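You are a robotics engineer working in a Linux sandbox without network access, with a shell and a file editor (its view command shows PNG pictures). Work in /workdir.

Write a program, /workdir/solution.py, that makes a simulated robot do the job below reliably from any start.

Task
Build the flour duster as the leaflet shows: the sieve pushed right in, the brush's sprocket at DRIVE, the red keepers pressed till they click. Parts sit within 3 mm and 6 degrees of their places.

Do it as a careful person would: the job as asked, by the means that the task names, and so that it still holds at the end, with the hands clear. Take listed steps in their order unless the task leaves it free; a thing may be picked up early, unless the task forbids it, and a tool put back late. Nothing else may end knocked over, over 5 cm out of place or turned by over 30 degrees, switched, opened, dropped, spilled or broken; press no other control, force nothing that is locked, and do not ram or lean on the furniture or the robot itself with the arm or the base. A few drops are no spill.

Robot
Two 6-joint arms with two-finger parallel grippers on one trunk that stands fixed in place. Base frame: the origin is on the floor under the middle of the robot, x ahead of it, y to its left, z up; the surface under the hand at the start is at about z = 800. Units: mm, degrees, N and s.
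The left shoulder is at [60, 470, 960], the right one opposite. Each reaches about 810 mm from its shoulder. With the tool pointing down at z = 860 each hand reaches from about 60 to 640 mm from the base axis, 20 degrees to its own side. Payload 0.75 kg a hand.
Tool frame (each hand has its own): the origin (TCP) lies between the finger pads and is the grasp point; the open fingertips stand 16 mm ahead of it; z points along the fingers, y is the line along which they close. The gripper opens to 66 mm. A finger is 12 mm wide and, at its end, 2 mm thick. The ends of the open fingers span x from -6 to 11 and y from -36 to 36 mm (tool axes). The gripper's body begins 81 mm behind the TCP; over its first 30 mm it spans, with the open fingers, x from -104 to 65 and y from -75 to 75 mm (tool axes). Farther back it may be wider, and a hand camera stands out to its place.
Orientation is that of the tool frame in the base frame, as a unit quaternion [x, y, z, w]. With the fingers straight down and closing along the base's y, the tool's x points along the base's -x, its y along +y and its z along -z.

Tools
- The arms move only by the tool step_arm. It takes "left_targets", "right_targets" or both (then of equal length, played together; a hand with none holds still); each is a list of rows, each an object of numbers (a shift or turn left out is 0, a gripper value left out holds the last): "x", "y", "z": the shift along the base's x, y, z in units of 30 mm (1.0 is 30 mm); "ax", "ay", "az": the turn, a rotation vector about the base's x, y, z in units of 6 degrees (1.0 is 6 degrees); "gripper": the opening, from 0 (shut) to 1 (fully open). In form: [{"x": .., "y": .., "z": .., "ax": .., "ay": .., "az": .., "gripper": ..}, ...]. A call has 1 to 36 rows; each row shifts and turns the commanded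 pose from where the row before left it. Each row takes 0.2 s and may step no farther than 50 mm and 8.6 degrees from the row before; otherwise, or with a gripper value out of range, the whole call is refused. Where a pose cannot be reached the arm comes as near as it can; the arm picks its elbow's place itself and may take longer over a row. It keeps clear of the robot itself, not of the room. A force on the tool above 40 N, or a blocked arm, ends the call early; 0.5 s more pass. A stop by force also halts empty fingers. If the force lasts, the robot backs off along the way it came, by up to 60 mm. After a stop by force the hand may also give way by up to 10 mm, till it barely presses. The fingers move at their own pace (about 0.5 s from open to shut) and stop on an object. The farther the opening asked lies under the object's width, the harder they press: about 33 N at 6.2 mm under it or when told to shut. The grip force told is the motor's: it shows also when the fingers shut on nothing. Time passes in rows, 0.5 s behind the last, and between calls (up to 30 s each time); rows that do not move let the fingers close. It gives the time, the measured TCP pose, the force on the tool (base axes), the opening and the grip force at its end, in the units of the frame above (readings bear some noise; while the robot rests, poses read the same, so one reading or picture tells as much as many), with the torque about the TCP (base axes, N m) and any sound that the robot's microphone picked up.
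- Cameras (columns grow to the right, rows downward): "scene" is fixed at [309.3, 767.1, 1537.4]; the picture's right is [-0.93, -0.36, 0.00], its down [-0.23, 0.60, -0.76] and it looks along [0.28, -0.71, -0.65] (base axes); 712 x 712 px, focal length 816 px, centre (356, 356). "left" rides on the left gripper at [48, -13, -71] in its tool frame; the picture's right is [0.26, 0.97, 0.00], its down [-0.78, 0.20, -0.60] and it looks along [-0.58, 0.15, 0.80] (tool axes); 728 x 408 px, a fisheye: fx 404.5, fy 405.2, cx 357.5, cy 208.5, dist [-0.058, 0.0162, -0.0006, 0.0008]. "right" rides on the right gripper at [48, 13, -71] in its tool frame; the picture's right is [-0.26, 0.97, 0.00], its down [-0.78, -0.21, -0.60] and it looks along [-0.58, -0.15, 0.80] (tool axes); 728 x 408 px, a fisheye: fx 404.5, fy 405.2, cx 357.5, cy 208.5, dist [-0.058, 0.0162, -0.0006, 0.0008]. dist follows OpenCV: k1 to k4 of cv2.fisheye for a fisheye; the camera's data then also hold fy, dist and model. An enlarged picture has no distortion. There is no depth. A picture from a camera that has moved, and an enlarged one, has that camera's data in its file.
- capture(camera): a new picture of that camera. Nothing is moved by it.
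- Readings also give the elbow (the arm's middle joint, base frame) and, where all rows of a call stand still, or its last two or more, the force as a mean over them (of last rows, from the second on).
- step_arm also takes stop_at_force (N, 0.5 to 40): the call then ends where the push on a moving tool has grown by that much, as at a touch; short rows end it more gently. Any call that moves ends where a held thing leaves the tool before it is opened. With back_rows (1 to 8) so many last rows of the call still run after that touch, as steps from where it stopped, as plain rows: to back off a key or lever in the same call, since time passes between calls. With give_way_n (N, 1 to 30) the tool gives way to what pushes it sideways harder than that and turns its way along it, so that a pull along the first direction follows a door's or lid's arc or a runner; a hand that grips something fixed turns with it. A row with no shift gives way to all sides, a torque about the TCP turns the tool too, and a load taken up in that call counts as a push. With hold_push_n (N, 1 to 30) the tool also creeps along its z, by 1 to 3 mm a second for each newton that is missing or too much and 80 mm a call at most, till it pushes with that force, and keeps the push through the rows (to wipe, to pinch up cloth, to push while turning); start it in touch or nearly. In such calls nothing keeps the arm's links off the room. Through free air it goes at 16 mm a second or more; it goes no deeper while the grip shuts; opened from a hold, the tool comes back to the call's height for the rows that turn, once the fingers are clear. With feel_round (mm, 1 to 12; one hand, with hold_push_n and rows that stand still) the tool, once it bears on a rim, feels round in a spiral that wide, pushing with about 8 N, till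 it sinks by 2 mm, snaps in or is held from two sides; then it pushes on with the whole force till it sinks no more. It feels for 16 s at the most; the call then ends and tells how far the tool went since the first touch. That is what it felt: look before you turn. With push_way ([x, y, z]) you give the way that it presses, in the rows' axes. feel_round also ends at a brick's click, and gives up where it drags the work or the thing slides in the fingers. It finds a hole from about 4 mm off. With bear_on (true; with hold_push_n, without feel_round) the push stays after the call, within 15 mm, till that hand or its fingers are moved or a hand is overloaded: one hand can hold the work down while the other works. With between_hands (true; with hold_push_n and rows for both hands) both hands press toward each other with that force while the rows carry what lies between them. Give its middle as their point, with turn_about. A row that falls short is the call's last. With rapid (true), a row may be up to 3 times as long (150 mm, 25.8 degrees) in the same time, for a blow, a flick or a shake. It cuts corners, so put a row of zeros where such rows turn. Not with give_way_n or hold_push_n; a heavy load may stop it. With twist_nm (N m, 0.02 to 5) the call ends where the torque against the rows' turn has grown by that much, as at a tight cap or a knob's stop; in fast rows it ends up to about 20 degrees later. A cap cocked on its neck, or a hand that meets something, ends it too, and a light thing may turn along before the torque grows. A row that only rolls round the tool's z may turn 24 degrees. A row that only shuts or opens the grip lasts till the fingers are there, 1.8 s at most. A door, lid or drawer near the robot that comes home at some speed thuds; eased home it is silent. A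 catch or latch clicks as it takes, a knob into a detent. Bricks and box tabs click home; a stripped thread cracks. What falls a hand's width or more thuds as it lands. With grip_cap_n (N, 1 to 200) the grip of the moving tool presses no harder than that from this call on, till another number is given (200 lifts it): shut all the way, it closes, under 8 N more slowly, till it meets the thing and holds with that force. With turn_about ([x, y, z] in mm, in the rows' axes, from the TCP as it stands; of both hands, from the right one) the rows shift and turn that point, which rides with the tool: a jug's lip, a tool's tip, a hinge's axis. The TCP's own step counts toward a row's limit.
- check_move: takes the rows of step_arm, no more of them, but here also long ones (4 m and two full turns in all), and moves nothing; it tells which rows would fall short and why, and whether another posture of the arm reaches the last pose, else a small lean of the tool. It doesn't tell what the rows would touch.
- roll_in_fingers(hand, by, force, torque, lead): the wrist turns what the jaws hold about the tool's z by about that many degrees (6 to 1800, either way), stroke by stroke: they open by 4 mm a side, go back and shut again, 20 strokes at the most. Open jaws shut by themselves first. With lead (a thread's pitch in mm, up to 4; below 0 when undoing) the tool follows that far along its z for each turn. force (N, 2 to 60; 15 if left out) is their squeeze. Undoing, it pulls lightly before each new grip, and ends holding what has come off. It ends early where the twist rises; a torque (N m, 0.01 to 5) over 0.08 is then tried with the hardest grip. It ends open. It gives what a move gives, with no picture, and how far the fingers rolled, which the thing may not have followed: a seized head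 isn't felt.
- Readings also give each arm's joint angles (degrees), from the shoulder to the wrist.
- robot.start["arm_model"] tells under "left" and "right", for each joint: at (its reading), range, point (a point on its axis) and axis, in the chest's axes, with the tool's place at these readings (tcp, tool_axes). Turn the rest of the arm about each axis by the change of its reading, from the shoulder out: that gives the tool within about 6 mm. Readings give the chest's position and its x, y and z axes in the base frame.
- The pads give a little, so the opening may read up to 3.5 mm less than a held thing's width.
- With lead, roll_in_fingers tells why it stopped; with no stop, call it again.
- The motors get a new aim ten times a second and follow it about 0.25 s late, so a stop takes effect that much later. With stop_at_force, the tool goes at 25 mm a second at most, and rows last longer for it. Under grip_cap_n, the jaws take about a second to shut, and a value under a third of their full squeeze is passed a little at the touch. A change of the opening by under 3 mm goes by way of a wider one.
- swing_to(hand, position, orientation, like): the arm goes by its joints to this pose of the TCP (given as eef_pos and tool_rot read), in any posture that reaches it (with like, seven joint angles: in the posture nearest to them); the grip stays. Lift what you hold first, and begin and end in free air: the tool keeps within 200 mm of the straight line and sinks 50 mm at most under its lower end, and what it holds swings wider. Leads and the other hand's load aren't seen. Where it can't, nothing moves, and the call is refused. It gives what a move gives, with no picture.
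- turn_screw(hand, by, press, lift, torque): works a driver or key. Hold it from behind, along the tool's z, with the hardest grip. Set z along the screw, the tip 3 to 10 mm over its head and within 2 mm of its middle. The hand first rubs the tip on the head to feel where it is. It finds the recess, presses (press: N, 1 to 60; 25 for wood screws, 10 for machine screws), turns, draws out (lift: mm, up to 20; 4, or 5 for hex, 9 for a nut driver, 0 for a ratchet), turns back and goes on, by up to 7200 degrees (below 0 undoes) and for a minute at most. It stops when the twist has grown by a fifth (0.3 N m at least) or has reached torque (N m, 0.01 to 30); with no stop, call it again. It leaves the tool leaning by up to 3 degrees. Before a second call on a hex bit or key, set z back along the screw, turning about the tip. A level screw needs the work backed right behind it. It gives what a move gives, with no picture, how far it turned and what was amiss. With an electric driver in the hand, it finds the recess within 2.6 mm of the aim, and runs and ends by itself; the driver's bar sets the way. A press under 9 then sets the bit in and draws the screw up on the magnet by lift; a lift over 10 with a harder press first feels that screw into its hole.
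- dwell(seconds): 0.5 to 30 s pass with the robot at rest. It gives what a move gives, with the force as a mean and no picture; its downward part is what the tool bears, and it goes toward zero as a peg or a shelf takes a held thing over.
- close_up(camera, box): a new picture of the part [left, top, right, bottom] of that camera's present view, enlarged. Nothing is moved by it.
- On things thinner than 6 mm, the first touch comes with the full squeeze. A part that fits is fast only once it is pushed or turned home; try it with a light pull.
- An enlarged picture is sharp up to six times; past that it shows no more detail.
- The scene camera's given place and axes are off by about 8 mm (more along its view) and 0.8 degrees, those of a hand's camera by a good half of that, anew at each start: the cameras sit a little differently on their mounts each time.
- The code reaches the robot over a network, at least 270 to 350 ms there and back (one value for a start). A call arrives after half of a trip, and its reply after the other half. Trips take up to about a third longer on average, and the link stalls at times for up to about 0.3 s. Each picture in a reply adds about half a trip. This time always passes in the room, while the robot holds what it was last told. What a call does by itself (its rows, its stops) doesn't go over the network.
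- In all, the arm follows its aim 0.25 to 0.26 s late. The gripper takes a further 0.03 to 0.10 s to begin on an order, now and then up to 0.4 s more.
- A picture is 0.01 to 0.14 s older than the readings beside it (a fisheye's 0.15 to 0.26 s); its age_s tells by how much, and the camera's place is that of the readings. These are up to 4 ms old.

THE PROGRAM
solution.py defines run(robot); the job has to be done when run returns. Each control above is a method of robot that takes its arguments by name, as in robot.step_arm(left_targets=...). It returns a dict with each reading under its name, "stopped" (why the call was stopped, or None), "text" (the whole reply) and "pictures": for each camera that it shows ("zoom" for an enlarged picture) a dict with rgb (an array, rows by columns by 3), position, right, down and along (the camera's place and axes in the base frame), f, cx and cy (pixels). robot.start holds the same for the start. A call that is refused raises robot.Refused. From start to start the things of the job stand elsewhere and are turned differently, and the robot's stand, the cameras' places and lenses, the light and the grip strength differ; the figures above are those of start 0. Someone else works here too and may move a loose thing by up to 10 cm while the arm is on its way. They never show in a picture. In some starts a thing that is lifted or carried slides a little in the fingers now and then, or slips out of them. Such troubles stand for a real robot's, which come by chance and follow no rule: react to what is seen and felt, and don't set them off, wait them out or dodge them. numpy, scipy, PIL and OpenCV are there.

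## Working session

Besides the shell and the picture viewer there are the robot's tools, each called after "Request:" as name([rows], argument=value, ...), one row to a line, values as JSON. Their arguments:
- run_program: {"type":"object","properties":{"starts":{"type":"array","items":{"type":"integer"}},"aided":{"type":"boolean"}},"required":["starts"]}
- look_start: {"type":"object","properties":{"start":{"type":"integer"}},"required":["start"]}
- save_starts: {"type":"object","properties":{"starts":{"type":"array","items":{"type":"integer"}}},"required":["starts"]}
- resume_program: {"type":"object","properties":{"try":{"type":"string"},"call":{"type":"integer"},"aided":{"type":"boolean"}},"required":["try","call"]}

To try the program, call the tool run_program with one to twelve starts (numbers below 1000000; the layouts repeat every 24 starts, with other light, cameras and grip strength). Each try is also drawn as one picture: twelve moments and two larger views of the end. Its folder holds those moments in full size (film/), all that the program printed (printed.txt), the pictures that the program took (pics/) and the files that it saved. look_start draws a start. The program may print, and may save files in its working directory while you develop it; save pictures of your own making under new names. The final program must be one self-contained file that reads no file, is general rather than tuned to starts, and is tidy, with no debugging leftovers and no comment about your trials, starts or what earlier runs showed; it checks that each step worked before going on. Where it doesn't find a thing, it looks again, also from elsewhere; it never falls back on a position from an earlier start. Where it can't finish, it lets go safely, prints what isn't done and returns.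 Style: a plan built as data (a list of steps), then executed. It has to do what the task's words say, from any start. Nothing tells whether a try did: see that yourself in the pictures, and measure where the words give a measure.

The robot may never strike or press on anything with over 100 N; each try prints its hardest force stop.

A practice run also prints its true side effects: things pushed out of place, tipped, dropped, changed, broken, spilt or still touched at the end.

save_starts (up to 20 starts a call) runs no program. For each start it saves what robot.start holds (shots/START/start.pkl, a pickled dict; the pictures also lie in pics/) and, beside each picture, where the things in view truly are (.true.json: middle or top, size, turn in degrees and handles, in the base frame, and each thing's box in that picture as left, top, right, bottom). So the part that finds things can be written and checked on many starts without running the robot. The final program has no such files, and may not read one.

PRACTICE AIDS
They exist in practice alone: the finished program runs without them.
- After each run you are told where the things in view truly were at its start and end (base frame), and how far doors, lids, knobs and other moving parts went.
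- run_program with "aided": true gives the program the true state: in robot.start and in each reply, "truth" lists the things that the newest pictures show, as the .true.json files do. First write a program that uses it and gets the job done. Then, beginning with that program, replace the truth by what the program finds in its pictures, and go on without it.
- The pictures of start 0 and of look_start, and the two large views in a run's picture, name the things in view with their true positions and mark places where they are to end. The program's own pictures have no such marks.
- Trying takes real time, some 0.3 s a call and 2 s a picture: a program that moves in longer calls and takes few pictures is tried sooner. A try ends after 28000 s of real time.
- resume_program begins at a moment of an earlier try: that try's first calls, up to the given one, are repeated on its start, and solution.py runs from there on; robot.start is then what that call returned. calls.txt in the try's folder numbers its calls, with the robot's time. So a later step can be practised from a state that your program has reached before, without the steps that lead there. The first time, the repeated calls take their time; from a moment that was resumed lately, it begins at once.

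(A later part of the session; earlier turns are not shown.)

View /workdir/v/a.png

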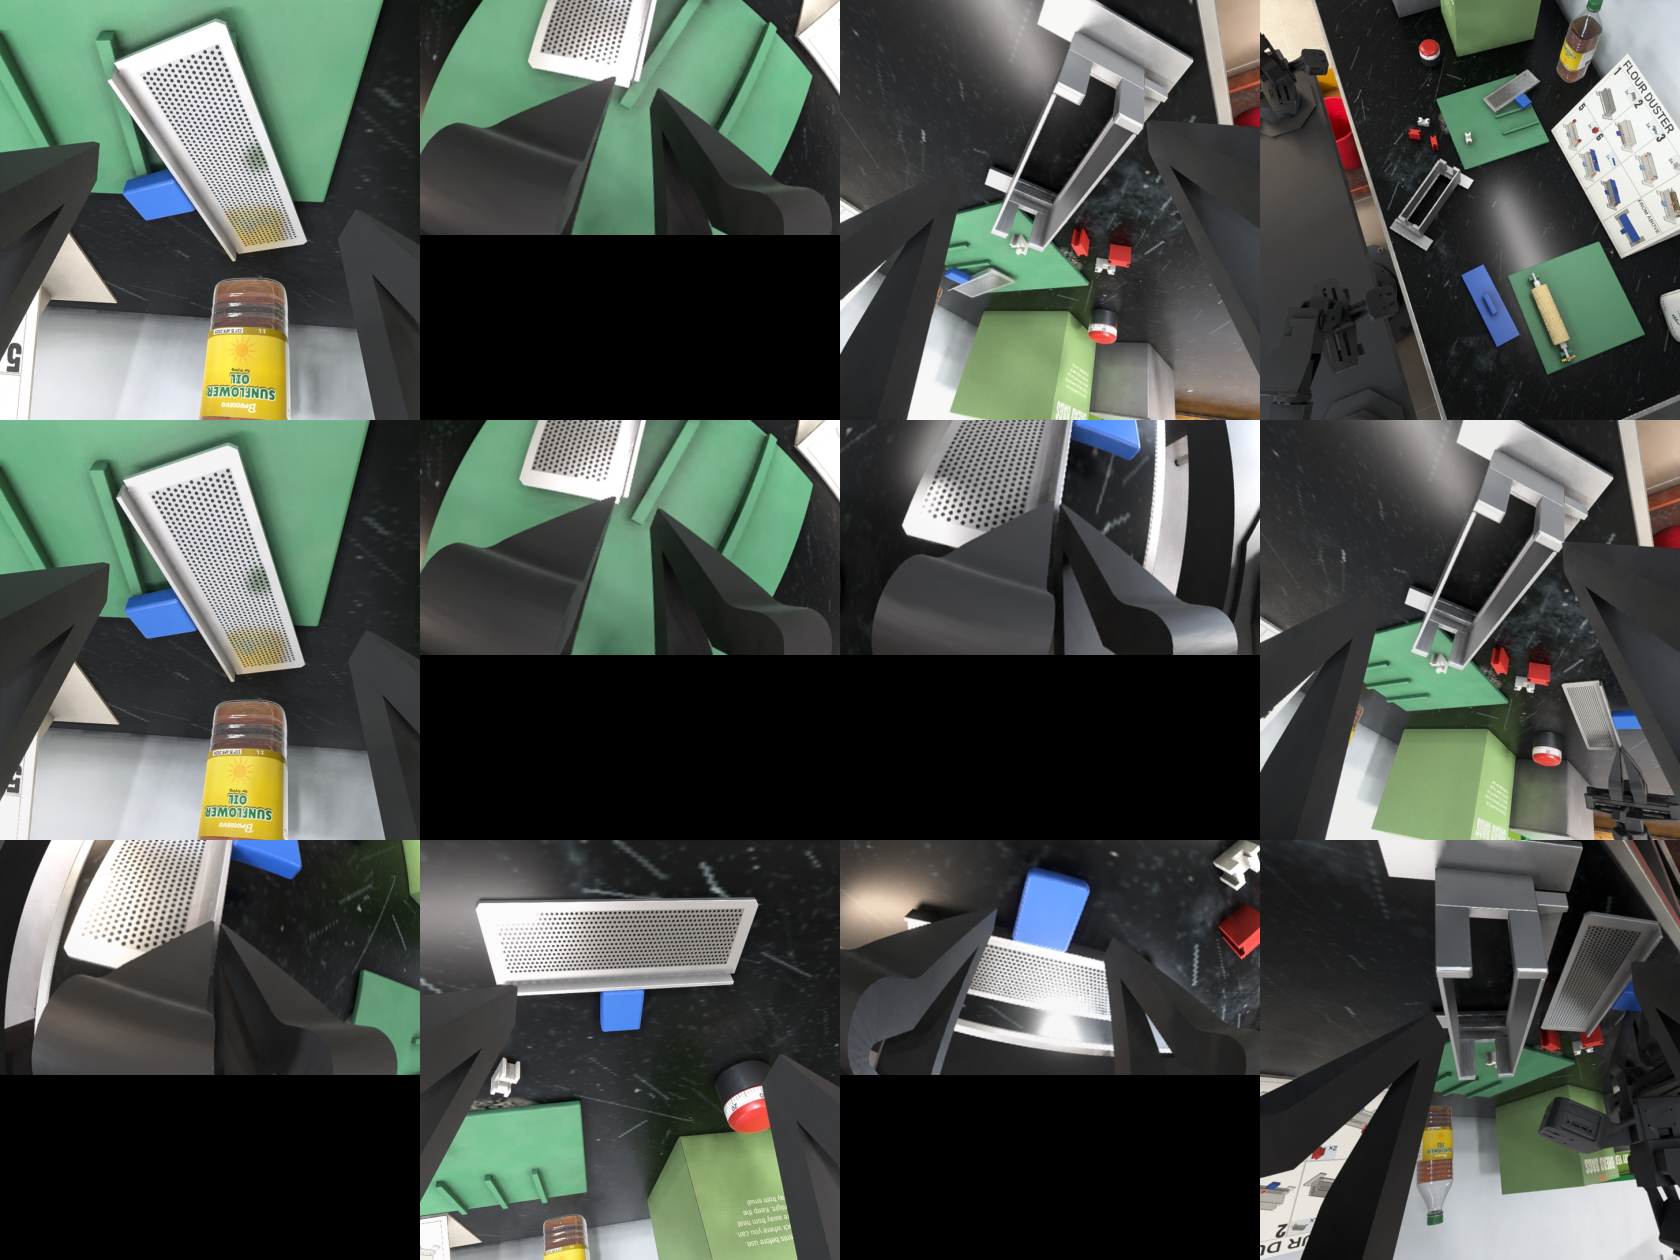

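```bash
cd /workdir && sed -n 360,709p src/f_skills.py; cat src/g_main.py
```

```text
    def in_way(self, thing):
        """Whether a part lies in the trough's way, or would be shut off from the hands by it."""
        if clearance([thing.solid], self.barred_to(thing), 12) < 12:
            return True
        if thing.part not in SMALL:
            return False
        now = self.trough.pose
        self.put(self.trough, self.work)
        shut_off = not self.within_reach(thing)
        self.put(self.trough, now)
        return shut_off and self.within_reach(thing)

    def take_stock(self):
        """Finds what has been lost from sight, and after a setback the trough anew."""
        if self.trough_doubted:
            self.examine(self.trough)
            self.trough_doubted = False
        self.survey(self.things)

    def bring_trough(self):
        """Slides the trough to where both hands reach it, after clearing its way and the room before its front."""
        self.take_stock()
        middle = np.array(WORK) + X * max(128 - self.inset(np.array(WORK)), 0)
        goals = [middle + (dx, dy, 0) for dx in (0, -10, 15) for dy in (0, -30, -15, 15, 30)]
        for _ in range(16):
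            path = self.haul_path(goals)
            self.work, goals = path[-1], [np.r_[path[-1][:2, 3], WORK[2]]]
            self.reserved = [(OUTLINE, T) for T in path[::-2]] + [(FOREGROUND, self.work)]
            held = [arm.load for arm in self.arms if arm.load]
            in_way = [thing for thing in self.loose(self.trough) if thing.seat is None and self.in_way(thing)]
            if held or in_way:
                thing = (held or sorted(in_way, key=lambda thing: thing.pose[0, 3]))[0]
                if not held:
                    self.examine(thing)
                if held or self.in_way(thing):
                    self.put_aside(thing, self.fitting_of(thing))
            elif self.trough.near(self.work, 14, 7):
                self.work = self.trough.pose
                return
            else:
                self.slide_trough(path)
        raise Setback('the trough does not come')

    def keep_trough(self):
        """Brings the trough back if it has got away from its stand."""
        self.take_stock()
        if not self.trough.near(self.work, 35, 12):
            self.bring_trough()

    # ---- fitting

    def view_of_trough(self, camera, thing, fitting, shoves=(0,)):
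        """A picture of a thing at the trough, in which the trough is measured and then counts as hiding it.
        shoves: how far the trough may have been pushed back."""
        mouth = self.trough.pose @ shift(fitting.seat[0, 3], 0, 70)
        points = np.vstack([around(mouth[:3, 3], thing.part.solid.radius + 30), corners_of([thing.solid])])
        picture = self.picture(camera, points, thing, self.trough)
        hiders = picture.hiders
        picture.hiders = hiders + [thing.solid]
        T, edges = best_of(close_fit(TROUGH.solid, picture, levelled(self.trough.pose) @ shift(y=shove),
                                     (2.5, 2.5, 1, 0.25, 0.25, 1.5 if shove else 0.7), mouth) for shove in shoves)
        if edges < 0.25:
            raise Setback('the trough is not where it was')
        self.put(self.trough, T)
        picture.hiders = hiders + [self.trough.solid]
        return picture

    def tool_at(self, arm, fitting, twin, offset):
        return self.trough.pose @ shift(*offset) @ fitting.seat @ twin @ inverse(arm.hold)

    def watch(self, arms, thing, distance, rays=()):
        """Takes a hand's camera to where it sees most of a thing at the trough, from another side than these rays."""
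        mouth = apply(self.trough.pose, (0, 0, 60))
        place = thing.middle if thing.part.solid.radius < 50 else (thing.middle + mouth) / 2
        ranked = []
        for rank, (arm, T) in enumerate(itertools.islice(self.viewpoints(self.trough, arms, place, distance, 75), 40)):
            eye, hiders = apply(T @ arm.fix, arm.lens.camera[:3, 3]), hand_at(T, WIDE)[:2]
            hiders += self.other(arm).solids()[:3] if self.other(arm).load else []
            cost = rank / 8 + sum(12 * max(unit(place - eye) @ self.trough.pose[:3, :3] @ ray, 0) ** 4 for ray in rays)
            for weight, (solid, S), others in ((14, thing.solid, [self.trough.solid]), (5, self.trough.solid, [])):
                points = apply(S, solid.points[solid.edges_seen(apply(inverse(S), eye), 100)])
                seen = arm.lens.shows(arm.lens.project(apply(inverse(T @ arm.fix), points)), 10)
                for hider, H in hiders + others:
                    seen &= ~hider.hides(apply(inverse(H), points), apply(inverse(H), eye), 1)
                cost -= weight * seen.mean()
            ranked.append((cost, arm, T))
        for _, arm, T in sorted(ranked, key=first):
            if self.gets_past(arm, T):
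                self.travel(arm, T, WIDE)
                return arm
        raise Setback('no hand finds a place to look from')

    def sighting(self, thing, camera):
        """The thing's pose and the direction in which it is seen, in the trough's frame."""
        return Sighting(inverse(self.trough.pose) @ thing.pose, unit(thing.middle - camera.eye) @ self.trough.pose[:3, :3])

    def line_up(self, arm, fitting, twin):
        """Holds a part before its place and measures both in the same pictures. Gives the camera."""
        thing, camera = arm.load, arm
        doubt = (2.5, 2.5, 2.5, 1.5, 4, 1.5) if fitting.watched else (1.5, 0.6, 1.5, 1.5, 4, 1.5)
        for _ in range(3):
            hover, sightings = self.tool_at(arm, fitting, twin, fitting.hover), []
            self.travel(arm, hover)
            thing.pose = arm.tcp @ arm.hold
            for _ in range(max(fitting.watched, 1)):
                if fitting.watched:
                    camera = self.watch([self.other(arm)], thing, 290, [ray for _, ray in sightings])
                if not self.measure_hold(arm, self.view_of_trough(camera, thing, fitting), doubt):
                    raise Setback('the %s cannot be made out in the fingers' % thing.name)
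                sightings.append(self.sighting(thing, camera))
            arm.hold = inverse(arm.tcp) @ thing.part.tidy(self.trough.pose @ fused(sightings))
            if (not self.enters(fitting, twin, Grip(inverse(arm.hold), arm.width + 1.3, 0, 0), -1.5 * bool(fitting.watched))
                    or arm.strain(self.tool_at(arm, fitting, twin, fitting.ready)) == np.inf):
                raise Setback('the %s has shifted in the fingers' % thing.name)
            if max(gap(hover, self.tool_at(arm, fitting, twin, fitting.hover))) < 14:
                return camera
        raise Setback('the %s does not lie still in the fingers' % thing.name)

    def enter(self, arm, fitting, twin, camera):
        """Puts the part's tip into its place; if it bears on the rim, it feels its way in."""
        thing, way = arm.load, -self.trough.pose[:3, :3] @ fitting.out
        ready = self.tool_at(arm, fitting, twin, fitting.ready)

        def lag():
            return arm.miss(self.tool_at(arm, fitting, twin, fitting.inside[-1])) @ way

        arm.home_in(ready, way, self.trough.pose[:3, :3], fitting.slack)
        try:
            start = shift(*way * (arm.miss(ready) @ way)) @ arm.tcp
            path = [shift(*self.trough.pose[:3, :3] @ np.subtract(at, fitting.ready)) @ start for at in fitting.inside]
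            arm.go(*path, pace=5, pressing=True)
            if thing.part is SIEVE:
                thing.pose = arm.tcp @ arm.hold
                self.view_of_trough(camera, thing, fitting, (0, 8, 16, 24, 32))
            elif 5 < lag() < 10:
                arm.go(path[-1], pace=5, pressing=True)
            if lag() > 6 and thing.part in SMALL:
                arm.feel_in(way)
            if lag() > 6:
                raise Setback('the %s does not go in' % thing.name)
        except Setback:
            arm.relax()
            arm.go(shift(*way * (arm.miss(ready) @ way - 15)) @ arm.tcp, pace=6)
            raise

    def press_home(self, arm, fitting, twin):
        """Pushes on, harder each time, till the part is home or clicks, and lets go."""
        thing, way = arm.load, -self.trough.pose[:3, :3] @ fitting.out
        home, seated = (self.tool_at(arm, fitting, twin, at) for at in (fitting.home, (0, 0, 0)))
        home = shift(*way * (arm.miss(home) @ way)) @ arm.tcp
        with contextlib.suppress(Setback):
            for _ in range(5 if thing.part is KEEPER else 3):
                arm.go(home, pace=5, pressing=True)
                if self.clicked() if thing.part is KEEPER else min(arm.miss(seated) @ way, arm.miss(home) @ way) < 1.8:
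                    break
            arm.relax(keep=thing.part is KEEPER)
        self.leave(arm, fitting, twin)
        if thing.part is KEEPER:
            thing.latched, self.link.heard = self.clicked(), []

    def lay_in(self, arm, fitting, twin):
        """Lines a part up over its place, takes it straight down as far as is safe, and lets it sink in."""
        ready, axes = self.tool_at(arm, fitting, twin, fitting.ready), self.trough.pose[:3, :3]
        for _ in range(3):
            if arm.home_in(ready, -Z, axes, fitting.slack):
                for at in fitting.inside:
                    arm.go(shift(z=min(arm.miss(self.tool_at(arm, fitting, twin, at))[2], 0)) @ arm.tcp, pace=4)
                if not fitting.inside or (np.abs(arm.miss(ready) @ axes)[:2] < 1.4).all():
                    return self.leave(arm, fitting, twin)
                arm.go(shift(z=22) @ arm.tcp)
        raise Setback('the %s cannot be held steady over its place' % arm.load.name)

    def leave(self, arm, fitting, twin):
        """Lets go of a part that is in."""
        if arm.emptied:
            raise Setback('the %s has slipped out of the fingers' % arm.load.name)
        arm.load.seat = fitting.seat @ twin
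        self.release(arm, arm.width + fitting.spare, 50)
        self.put(self.trough, self.trough.pose)

    def clicked(self):
        return self.link.heard[-1:] in (['snap'], ['click'])

    def listen(self):
        """After a pop no keeper counts as clicked in any more."""
        for thing in self.things:
            thing.latched &= 'pop' not in self.link.heard
        self.link.heard = []

    def inspect(self, thing, fitting, camera):
        """Measures a fitted part. Gives a sighting, if it is there."""
        picture = self.view_of_trough(camera, thing, fitting, (0, 8, 16) if thing.part is SIEVE else (0,))
        solid, seated = thing.solid
        about = pose(self.trough.pose[:3, :3], thing.middle)
        doubt = (1.5, 4, 0.8, 0.7, 0.5, 0.7) if thing.part is SIEVE else (1.5, 1.5, 4, 3.5, 1.5, 1.5)
        T, edges = best_of(close_fit(solid, picture, shift(*about[:3, :3] @ fitting.out * short) @ seated, doubt, about)
                           for short in (0, 4, 9, 16))
        thing.pose = thing.part.tidy(T)
        return [self.sighting(thing, camera)] if edges > 0.28 else []

    def insert(self, fitting):
        """Takes a part, if need be by way of the table, and puts it in. Gives the camera that sees it there."""
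        spare = [thing for thing in self.things if thing.part is fitting.part and thing.seat is None]
        thing = max(spare, key=lambda thing: (bool(self.holder(thing)), self.within_reach(thing), thing.pose[1, 3]))
        self.listen()
        for _ in range(5):
            self.keep_trough()
            holder = self.holder(thing)
            if not holder:
                self.examine(thing)
            move = None if holder and holder.setbacks > 1 else self.move_in(thing, fitting)
            if move:
                arm, grip, twin = move
                if not holder:
                    self.take(thing, arm, grip)
                    self.lift(arm)
                camera = self.line_up(arm, fitting, twin)
                if thing.part in LAID:
                    self.lay_in(arm, fitting, twin)
                else:
                    self.enter(arm, fitting, twin, camera)
                    self.press_home(arm, fitting, twin)
                return camera
            self.put_aside(thing, fitting)
        raise Setback('the %s cannot be brought into a good grip' % thing.name)

    def press_again(self, thing, fitting):
        """Grips a fitted part anew and presses it home; a keeper is eased out first, so that it clicks again."""
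        twin = inverse(fitting.seat) @ thing.seat
        for arm, grip, _ in self.moves(thing, np.array([self.trough.pose @ thing.seat]), np.zeros(1), 0.5):
            if self.enters(fitting, twin, grip):
                self.listen()
                self.take(thing, arm, grip)
                if thing.part is KEEPER:
                    arm.go(shift(z=5) @ arm.tcp, pace=5)
                self.press_home(arm, fitting, twin)
                return
        raise Setback('no hand can press the %s home' % thing.name)

    def centre_brush(self, thing, fitting):
        """Takes the brush by its sprocket and slides it along till its shoulders are between the bearings."""
        moves = self.moves(thing, np.array([self.trough.pose @ thing.seat]), np.zeros(1), 3, SPROCKET_GRIPS)
        if not moves:
            raise Setback('no hand reaches the sprocket')
        arm, grip, _ = moves[0]
        seen = inverse(self.trough.pose) @ thing.pose
        self.travel(arm, thing.pose @ grip.pose @ shift(z=-BEFORE), grip.opening)
        self.view_of_trough(arm, thing, fitting)
        thing.pose = self.trough.pose @ seen
        self.close_on(thing, arm, grip)
        along = self.trough.pose[:3, 0] * -np.sign(seen[0, 3])
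        goal = shift(*along * abs(seen[0, 3])) @ arm.tcp
        for _ in range(4):
            if arm.miss(goal) @ along > 0.7:
                arm.go(goal, pace=2, pressing=True)
        self.leave(arm, fitting._replace(spare=12), np.eye(4))

    def occupant(self, fitting):
        fitted = (thing for thing in self.things if thing.seat is not None)
        return next((thing for thing in fitted if gap(thing.seat, fitting.seat)[0] < 1), None)

    def fit(self, fitting):
        """Puts a part in, unless it is there already, and makes sure that it sits."""
        self.keep_trough()
        camera = None if self.occupant(fitting) else self.insert(fitting)
        thing = self.occupant(fitting)
        for _ in range(3):
            short, aside = self.verdict(thing, fitting, camera)
            self.listen()
            if short < 1.8 and aside < 2.5 and (thing.latched or thing.part is not KEEPER):
                thing.pose = self.trough.pose @ thing.seat
                return
            if thing.part is BRUSH and short < 15 and aside < 12:
                self.centre_brush(thing, fitting)
            elif aside < (7 if thing.part is SIEVE else 2.5) and thing.part not in LAID:
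                self.press_again(thing, fitting)
            else:
                thing.seat = None
                break
            camera = None
        if thing.part is not BRUSH:
            thing.seat = None
        raise Setback('the %s does not sit in its place' % thing.name)

    def verdict(self, thing, fitting, camera):
        """A fitted part's misfit; a bad one is borne out by a look from another side."""
        sightings, rays, short, aside = [], [], 0, np.inf
        while len(sightings) <= max(fitting.watched, 1) and len(rays) < 4 and (short > 1.8 or aside > 2.5):
            camera = camera or self.watch(self.arms, thing, 150 + 1.2 * thing.part.solid.radius, rays)
            sightings += self.inspect(thing, fitting, camera)
            rays, camera = rays + [self.sighting(thing, camera).ray], None
            if len(sightings) >= max(fitting.watched, 1):
                short, aside = self.misfit(thing, fitting, fused(sightings))
        return short, aside

    def secure(self, keepers, lid):
        """If a keeper has popped out since it clicked: the lid off, the keepers in again, the lid on."""
        self.listen()
        self.take_stock()
        if not all(self.occupant(fitting) and self.occupant(fitting).latched for fitting in keepers):
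            cover = next(thing for thing in self.things if thing.part is lid.part)
            if cover.seat is not None or self.holder(cover) or gap(cover.pose, self.trough.pose @ lid.seat)[0] < 40:
                cover.seat = None
                if not self.holder(cover):
                    self.examine(cover)
                self.put_aside(cover, lid)
            for fitting in keepers:
                self.fit(fitting)
        self.fit(lid)
        if not all(self.occupant(fitting).latched for fitting in keepers):
            raise Setback('a keeper has popped out')

    def misfit(self, thing, fitting, T):
        """How far a part at T in the trough stands short of its seat, and how far it is off otherwise."""
        solid, thing.pose = thing.part.solid, self.trough.pose @ T
        miss = apply(T, solid.middle) - apply(thing.seat, solid.middle)
        askew = angle_between(T[:3, 0], thing.seat[:3, 0]) if thing.part.round else gap(T, thing.seat)[1]
        return miss @ fitting.out, max(norm(np.cross(miss, fitting.out)), askew / 1.6)

    def lose(self, arm):
        """Notes that a hand is empty. A part that has fallen right over its place is looked for there first."""
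        thing, fell = arm.load, inverse(self.trough.pose) @ arm.tcp @ arm.hold
        due = next((fitting for fitting in self.fittings if not self.occupant(fitting)), self.fittings[-1])
        thing.pose, arm.load = None, None
        for seat in [due.seat @ twin for twin in thing.part.twins if due.part is thing.part]:
            if norm((fell - seat)[:2, 3]) < 0.3 * thing.part.solid.radius and angle_between(fell[:3, 0], seat[:3, 0]) < 20:
                thing.seat, thing.pose = seat, self.trough.pose @ seat

    def recover(self):
        """After a setback: notes what is still in the fingers."""
        self.trough_doubted = True
        for arm in self.arms:
            with contextlib.suppress(Setback):
                arm.send([{'x': 0.0}])
                if arm.load and arm.emptied:
                    self.lose(arm)
                elif arm.load:
                    arm.load.pose, arm.setbacks = arm.tcp @ arm.hold, arm.setbacks + 1

    def give_up(self):
        """Sets down what the hands hold and takes them away."""
        for _ in range(3):
            try:
                for arm in self.arms:
                    if arm.load:
                        self.put_aside(arm.load, None)
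                return self.stand_clear()
            except TROUBLES:
                self.recover()
from f_skills import *
# ---------------------------------------------------------------- the plan

SIEVE_IN = Fitting(SIEVE, shift(0, -23.7, 29.5), -Y, (0, -92, 10), (0, -75, 6), [(0, -71, -1.5), (0, -42, -1.5)],
                   (0, 3, -0.5), (1.3, 4, 1.3), 10, 1)
BEARINGS_IN = [Fitting(BEARING, shift(x, 0, 42.3), Z, (-x / 4, 0, 100), Z * 50, [Z * 32], Z * -4, (0.4, 0.4, 4), 6, 0)
               for x in (-94, 94)]
BRUSH_IN = Fitting(BRUSH, shift(0, 0, 56.3), Z, Z * 62, Z * 35.5, [], Z * 32, (0.7, 2, 3.5), 4, 2)
KEEPERS_IN = [Fitting(KEEPER, shift(x, 0, 60.5), Z, (-x / 4, 0, 82), Z * 32, [Z * 14], Z * -5, (0.4, 0.4, 4), 6, 0)
              for x in (-94, 94)]
LID_ON = Fitting(LID, shift(0, 0, 80), Z, Z * 38, Z * 20, [Z * 9], Z * 0, (0.7, 0.6, 5), 12, 2)
FITTINGS = [SIEVE_IN, *BEARINGS_IN, BRUSH_IN, *KEEPERS_IN, LID_ON]

PLAN = [
    ('align the left camera', lambda job: job.align_camera(job.left)),
    ('align the right camera', lambda job: job.align_camera(job.right)),
    ('measure the arms', lambda job: job.measure_arms()),
    ('find the parts', lambda job: job.find_parts()),
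    ('bring the trough within reach', lambda job: job.bring_trough()),
    ('push the sieve in', lambda job: job.fit(SIEVE_IN)),
    ('seat the bearing opposite DRIVE', lambda job: job.fit(BEARINGS_IN[0])),
    ('seat the bearing at DRIVE', lambda job: job.fit(BEARINGS_IN[1])),
    ('lay the brush in', lambda job: job.fit(BRUSH_IN)),
    ('click in the keeper opposite DRIVE', lambda job: job.fit(KEEPERS_IN[0])),
    ('click in the keeper at DRIVE', lambda job: job.fit(KEEPERS_IN[1])),
    ('check that the sieve is still right in', lambda job: job.fit(SIEVE_IN)),
    ('put the lid on', lambda job: job.secure(KEEPERS_IN, LID_ON)),
    ('take the hands away', lambda job: job.stand_clear()),
]


def carry_out(job, name, step, tries=12):
    for _ in range(tries):
        try:
            step(job)
            return True
        except TROUBLES as trouble:
            print('%s: %s' % (name, trouble))
            job.recover()
    return False


def run(robot):
    job = Builder(robot, FITTINGS)
    for done, (name, step) in enumerate(PLAN):
        if not carry_out(job, name, step):
            job.give_up()
            print('Not done: ' + ', '.join(name for name, _ in PLAN[done:]))
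            return
    print('The flour duster is built.')
```

```bash
cd /workdir && cp solution.py dev/solution_038.py && dev/stub.sh "quiet=True,upto=6" && cat solution.py && cat dev/off.py dev/mv.py && sed -n 1,40p src/b_models.py
```

```text
import sys
sys.path.insert(0,'/workdir/dev')
import hooks
def run(robot): hooks.main(robot,quiet=True,upto=6)
"""offline: load a checkpoint with the current src"""
import os,sys,tempfile
d=tempfile.mkdtemp();os.chdir(d);sys.path.insert(0,'/workdir/dev')
from hooks import *
import hooks
def ck(run,i):
    S.robot=None;job,_=Un(open('/workdir/runs/%s/ck_%d.pkl'%(run,i),'rb')).load()
    for t in job.things: t.__dict__.setdefault('rested',[])
    return job
def ckr(run,i):
    job=ck(run,i)
    if int(run[:3])<29:
        st=pickle.load(open('/workdir/shots/%d/start.pkl'%(int(run.split('start')[1])%24),'rb'));job.room=table_in(job.scene.develop(st['pictures']['scene']))
    job.fence=[(STORES,job.room)]
    for arm in job.arms: arm.home=pose(aimed(0,0),(150,260*arm.sign,1060))
    job.waiting=[]
    for t in job.things: t.misses=collections.Counter()
    job.reserved=[(OUTLINE,job.trough.pose),(FOREGROUND,job.trough.pose)]
    return job
import pickle,sys,numpy as np
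def moves(d):
    f=open('/workdir/runs/%s/moves.pkl'%d,'rb');o=[]
    while True:
        try:o.append(pickle.load(f))
        except EOFError: return o
if __name__=='__main__':
    a,b=int(sys.argv[2]),int(sys.argv[3])
    for n,name,k,r in moves(sys.argv[1]):
        if a<=n<=b and name=='step_arm':
            h='left' if 'left_targets' in k else 'right';rows=k[h+'_targets']
            d=np.sum([[x.get(c,0) for c in('x','y','z','ax','ay','az')] for x in rows],0)*[30,30,30,6,6,6]
            print(n,h[0],len(rows),d.round(1),r[h+'_eef_pos'],'F',r[h+'_contact_force'],'M',r[h+'_torque'],'w',r[h+'_width'],r['stopped'] or '',*[(q,v) for q,v in r.items() if 'sound' in q])
from a_geometry import *
# ---------------------------------------------------------------- the hand and the parts

Grip = collections.namedtuple('Grip', 'pose width opening cost')
PAD, TIP = np.array([2.2, 0, 11]), np.array([2.2, 0, 16])
WIDE = 66.0

WEDGE = np.vstack([box(-2.83, 7.2, 0, 1.53, 16, 16), box(-20.1, 16.06, 4.99, 22.94, -30, -30)])[::2]
KNUCKLE = np.vstack([WEDGE[4:], box(-31, 25, 6, 26, -76, -53)])
FINGERS = [Solid([WEDGE * (1, side, 1), KNUCKLE * (1, side, 1)], step=3) for side in (1, -1)]
PALM = Solid([box(-104, 65, -75, 75, -200, -81), box(-35, 35, -75, 75, -81, -76), box(32, 60, -32, 32, -81, -68)], step=12)
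SLIM_PALM = Solid([box(-36, 36, -75, 75, -110, -30), box(-104, 0, -28, 28, -160, -85), box(0, 65, -30, 30, -105, -68),
                   rod(-240, -110, 36, 8)[:, ::-1]], step=12)
FOREARM = Solid([box(-50, 50, -50, 50, -300, 50)], step=15)
FINGER_EDGES = Solid(mirrored([WEDGE + (0, WIDE / 2, 0)], Y), step=1).only(lambda points: points[:, 2] > -24)
BOARD = Solid([box(-131, 131, -131, 131, 0, 8)], step=8)
BOARD_WITH_RESTS = Solid([box(-131, 131, -131, 131, 0, 36)], step=8)
LEFT_BOARD = (390, 857, 0)
STORES = Solid([box(377, 690, 1113, 1357, 0, 243), box(250, 377, 1097, 1197, 0, 70)], step=30)


def hand_at(T, opening):
    return [(FINGERS[0], T @ shift(y=opening / 2)), (FINGERS[1], T @ shift(y=-opening / 2)), (PALM, T)]


def slimmed(solids):
    """The same solids with the hand's body as it is, not with the room round it."""
    return [(SLIM_PALM if solid is PALM else solid, T) for solid, T in solids]


def grips(places, closing, width, tilts, cost=0.0, down=-Z, spare=16):
    """Tool poses in a part's frame: the pads at a place, tilted about the line along which they close."""
    found = []
    for place, y, tilt in itertools.product(places, (closing, -closing), tilts):
        z = rot(closing * tilt) @ down
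        R = np.array([np.cross(y, z), y, z]).T
        found.append(Grip(pose(R, place - R @ PAD), width, min(width + spare, WIDE), cost))
    return found
```

Request:
run_program(starts=[103], aided=true)

```text
start 103: the program ran to its end; ended at 394 s after 161 calls; force stops 0; side effects: timer was pushed out of place; picture: runs/039_start103/film.png
truly, at the start (base frame, mm): flour duster trough middle [430.0, -90.0, 844.0], turned 4.0 degrees; sieve drawer middle [743.0, 261.0, 824.0], turned 20.0 degrees; shaft bearing middle [550.0, 178.0, 817.0], turned -12.0 degrees; shaft bearing middle [459.0, 25.0, 809.0], turned 128.0 degrees; brush roller middle [566.0, -364.0, 833.0], turned -90.0 degrees; duster lid middle [437.0, -285.0, 816.0], turned 96.0 degrees; bearing keeper middle [396.0, 135.0, 813.0], turned -32.0 degrees; bearing keeper middle [452.0, 201.0, 813.0], turned -8.0 degrees; green parts board middle [640.0, 220.0, 808.0], turned -90.0 degrees; green fittings board middle [640.0, -360.0, 818.0], turned -90.0 degrees
truly, at the end (base frame, mm): flour duster trough middle [387.0, 25.0, 844.0], turned -143.0 degrees; sieve drawer middle [374.0, 45.0, 837.0], turned -143.0 degrees; shaft bearing middle [550.0, 178.0, 817.0], turned -12.0 degrees; shaft bearing middle [447.0, 282.0, 809.0], turned 60.0 degrees; brush roller middle [566.0, -364.0, 833.0], turned -90.0 degrees; duster lid middle [437.0, -285.0, 816.0], turned 96.0 degrees; bearing keeper middle [410.0, 248.0, 813.0], turned 60.0 degrees; bearing keeper middle [452.0, 201.0, 813.0], turned -8.0 degrees; green parts board middle [640.0, 220.0, 808.0], turned -90.0 degrees
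truly, parts that move: dial turns from 0 (shut) to 355 (open) degrees: 0 at the start, 0 to 0.4 on the way, 0.4 at the end
```

```bash
cd /workdir && sed -n '/step 5/,$p' runs/039_start103/trace.txt | cut -c1-200; grep ROOM runs/039_start103/trace.txt; python dev/mv.py 039_start103 120 140 | cut -c1-220; sed -n 100,106p src/e_world.py
```

```text
[98 238s] == step 5 push the sieve in
[101 248s] spot sieve left 1.71 (738.2 257.6 17.0 y20.4 t0.2) err [-4.7 -3.4 -0. ] y0 tilt 0 0.8s
[101 248s] move_aside 0.3s
[101 248s] take sieve left w3 pad [-72.   -8.8  12. ] tilt 37 q [-31.  57.  49.  35.  55. 113.]
[103 255s] refine sieve edges 0.66 rating 1.10 (736.0 258.3 14.8 y20.4 t1.9) moved 3.2 1.9 err [-7.  -3.  -2.2] y0 tilt 0
[105 259s]   push lag [-1.3 -4.1 -0.4] F [-11.9, 6.6, 2.4] w 16.8
[107 262s]   reach 2 [-3.1  0.6 -1.6] (1.3, 2)
[108 263s]   took w 2.6
[109 265s] set_down sieve (334.9 385.0 -0.5 y-90.0 t0.0) q [ 23.  15. 134. -43.  56. -34.]
[110 266s] STOPPED stopped in row 1 (left hand): the held thing left the tool; the commanded pose is now the measured one
[110 266s] PRINT push the sieve in: the left arm did not get there: stopped in row 1 (left hand): the held thing left the tool; the commanded pose is now the measured one
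[115 279s] spot trough right 1.84 (381.6 23.1 -0.1 y-143.0 t0.2) err [-5.5 -2.  -0.1] y-0 tilt 0 1.2s
[118 284s] spot sieve scene 2.02 (729.3 254.9 24.0 y20.2 t0.3) err [-7.7 -6.2  7. ] y0 tilt 0 0.7s
[120 290s] spot sieve left 1.69 (733.3 257.3 17.0 y19.9 t0.1) err [-3.7 -3.7 -0. ] y-0 tilt 0 0.6s
[120 290s] move_aside 0.3s
[120 290s] take sieve left w3 pad [-72.   -8.8  12. ] tilt 37 q [-31.  55.  52.  36.  53. 112.]
[122 297s] refine sieve edges 0.62 rating 1.03 (730.7 258.8 16.3 y19.9 t1.3) moved 3.1 1.4 err [-6.4 -2.4 -0.7] y-0 tilt 0
[124 301s]   push lag [ 0.5 -0.3  0.6] F [-10.1, 6.4, 3.7] w 16.7
[125 302s]   took w 2.5
[126 304s] set_down sieve (334.9 385.0 -0.5 y-90.0 t0.0) q [ 24.  15. 134. -42.  56. -35.]
[129 315s] hold sieve True 0.50 w2.5 moved [ -0.9  -1.    0.3   1.6 -17.5   2. ] err [-2.6 -0.4 -2.7] y-1 tilt 15
[129 315s] PRINT push the sieve in: the sieve has shifted in the fingers
[133 322s] spot trough right 1.80 (381.5 23.0 -0.2 y-143.0 t0.2) err [-5.6 -2.1 -0.2] y-0 tilt 0 1.2s
[133 322s] move_aside 0.1s
[133 322s] move_aside 0.3s
[133 322s] set_down sieve (335.0 383.3 23.3 y88.5 t15.4) q [-47.  23. 108.  28.  80.  30.]
[136 336s] hold sieve True 0.57 w2.5 moved [ 1.8 -0.3  0.5 -1.7  0.6 -2. ] err [-5.1 -3.5 -0.8] y-0 tilt 15
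[137 338s]   reach 1 [-0.1  0.2 -2.6] (3,)
[138 340s]   push lag [ 0.3 -0.  -0. ] F [1.6, -1.2, 3.6] w 2.5
[143 348s] spot sieve left 1.84 (336.0 382.6 0.2 y88.8 t0.7) err [-3.  -1.4  0.2] y-0 tilt 0 0.9s
[143 348s] take sieve left w32 pad [  0. -38.   9.] tilt 1 q [-16.  12. 126.   0.  42. 165.]
[145 356s] refine sieve edges 0.49 rating 1.78 (334.3 383.6 -0.2 y89.3 t0.6) moved 2.0 1.2 err [-4.7 -0.4 -0.2] y0 tilt 0
[147 360s]   push lag [ 0.6 -0.7  0.3] F [0.7, 0.3, 3.4] w 47.9
[148 361s]   took w 31.5
[149 363s] insert sieve q [-55.  34.  80.   0.  65.  -1.]
[152 373s] trough by right 0.51 moved [ 0.4 -0.   0.9 -0.2 -0.  -0. ] (380.8 22.5 0.5 y-143.0 t0.2) err [-6.1 -2.5  0.5] y-0 tilt 0
[152 373s] hold sieve True 0.61 w31.5 moved [ 2.5 -1.  -0.7 -0.2  5.1  0. ] err [-5.9 -3.1  1.9] y0 tilt 8
[152 373s]   ray [-0.75, -0.43, -0.5]
[152 373s]   fused err [-5.9 -3.1  1.9] y0 tilt 8 trough err [-6.1 -2.5  0.5] y-0 tilt 0
[154 380s]   home_in True 2 [ 1.2 -0.5 -0.1] [-0.2 -0.2 -0.2]
[155 383s]   push lag [ 0.3  1.  -1.4] F [-5.0, 7.0, 2.8] w 31.5
[156 383s] trough by right 0.54 moved [ 0.   0.2 -0.1 -0.  -0.  -0.1] (380.8 22.3 0.4 y-143.1 t0.2) err [-6.  -2.8  0.4] y-0 tilt 0
[157 389s]   push lag [ 2.1 -2.6 -0.4] F [-11.5, 14.6, 7.9] w 31.5
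[161 394s] trough by right 0.45 moved [-0.   0.1 -0.1  0.1  0.  -0. ] (381.0 22.2 0.3 y-143.1 t0.1) err [-5.9 -2.9  0.3] y-0 tilt 0
[161 394s]   ray [-0.82, -0.15, -0.55]
[161 394s] INSPECT sieve right 0.52 [-1.5 -0.3  1.3 -0.2 -0.1  0.3] err [-6.1 -2.7  1.2] y0 tilt 0
[161 394s]   ray [-0.82, -0.15, -0.55]
[161 394s]   MISFIT [0.3 2. ] [-1.5 -0.3  1.3 -0.2 -0.1  0.3]
[161 394s] == step 6 seat the bearing opposite DRIVE
[161 394s] cpu 88
[38 86s] ROOM (243.4 -643.7 0.0 y0.3 t0.0)
121 l 23 [   8.1  -79.9  -83.1   80.8   -1.6 -125.5] [639.0, 210.9, 860.4] F [-10.6, 6.7, 1.2] M [-0.11, 0.02, 0.04] w 16.6 
123 l 3 [ 11.2   6.9 -10.8   0.3  -4.    0.5] [652.1, 214.8, 853.8] F [1.9, -1.3, 3.9] M [0.05, 0.16, 0.17] w 16.6 
124 l 4 [ 11.6   3.6 -12.6  -0.4  -0.1  -0. ] [660.8, 219.2, 838.1] F [-10.1, 6.4, 3.7] M [0.15, 0.12, 0.15] w 16.7 
125 l 1 [0 0 0 0 0 0] [662.2, 218.8, 838.0] F [-12.8, 7.4, 3.4] M [-0.11, -0.18, -0.15] w 2.5 
126 l 3 [ 1.5 -2.1 37.8 -0.6 -1.2  0. ] [659.9, 220.6, 848.3] F [5.2, -2.5, -7.6] M [-0.12, -0.03, -0.13] w 2.5 
127 l 36 [-299.   255.9   50.5  -63.    41.   207.3] [365.8, 471.4, 927.3] F [9.2, 2.6, -2.4] M [0.09, 0.17, -0.12] w 2.5 
128 l 10 [-42.5  -7.6 -79.6  -7.7  14.   31.3] [325.4, 466.2, 855.1] F [0.9, 1.9, 3.4] M [-0.27, 0.07, -0.17] w 2.5 
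130 l 1 [0. 0. 0. 0. 0. 0.] [325.3, 466.1, 854.9] F [0.5, 1.0, 3.1] M [-0.28, 0.06, -0.16] w 2.5 
131 r 1 [0. 0. 0. 0. 0. 0.] [144.2, -252.5, 1067.6] F [0.4, 1.8, -0.1] M [0.01, -0.03, 0.02] w 66.1 
132 r 13 [154.6 182.  -59.6   1.9 -26.9  73.7] [295.2, -74.2, 1003.4] F [-3.6, -6.6, -0.4] M [-0.18, 0.09, -0.03] w 66.1 
134 r 13 [-155.6 -182.2   59.6   -1.7   27.5  -73.5] [144.7, -250.3, 1067.7] F [3.2, 6.7, 2.0] M [0.07, -0.11, -0.01] w 66.1 
135 l 33 [  25.3 -157.8   25.2   22.4   -4.9 -179.9] [349.4, 305.9, 879.6] F [0.0, -0.8, 1.6] M [0.02, 0.11, 0.1] w 2.5 
137 l 2 [ 0.5  0.3 -9.  -0.6  1.2 -0.3] [350.0, 306.4, 870.2] F [0.3, -0.2, 2.2] M [0.09, 0.01, 0.03] w 2.5 
138 l 4 [-1.1 -2.2 -9.4 -0.4 -0.2 -0.1] [349.9, 304.8, 861.7] F [1.6, -1.2, 3.6] M [0.32, 0.1, 0.1] w 2.5 
139 l 2 [ 2.6 -1.1  5.3 -0.5 -0.5  0.1] [349.8, 304.9, 861.7] F [1.1, -1.6, -2.6] M [0.07, -0.06, -0.01] w 2.5 
140 l 1 [0 0 0 0 0 0] [349.9, 305.1, 861.7] F [1.5, -2.5, -1.7] M [-0.02, -0.01, -0.02] w 14.6 
    def crowds_fence(self, solids):
        """By how much a hand comes too near the stores. Its load may droop in the fingers."""
        drooped = [(solid, shift(z=-0.4 * solid.radius) @ T) for solid, T in solids[3:]]
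        return 15 - max(clearance(slimmed(solids) + drooped, self.fence, 15), -2)

    def route(self, arm, start, goal, opening):
        """The lowest way to a pose that keeps clear of everything: up, across and down."""
```

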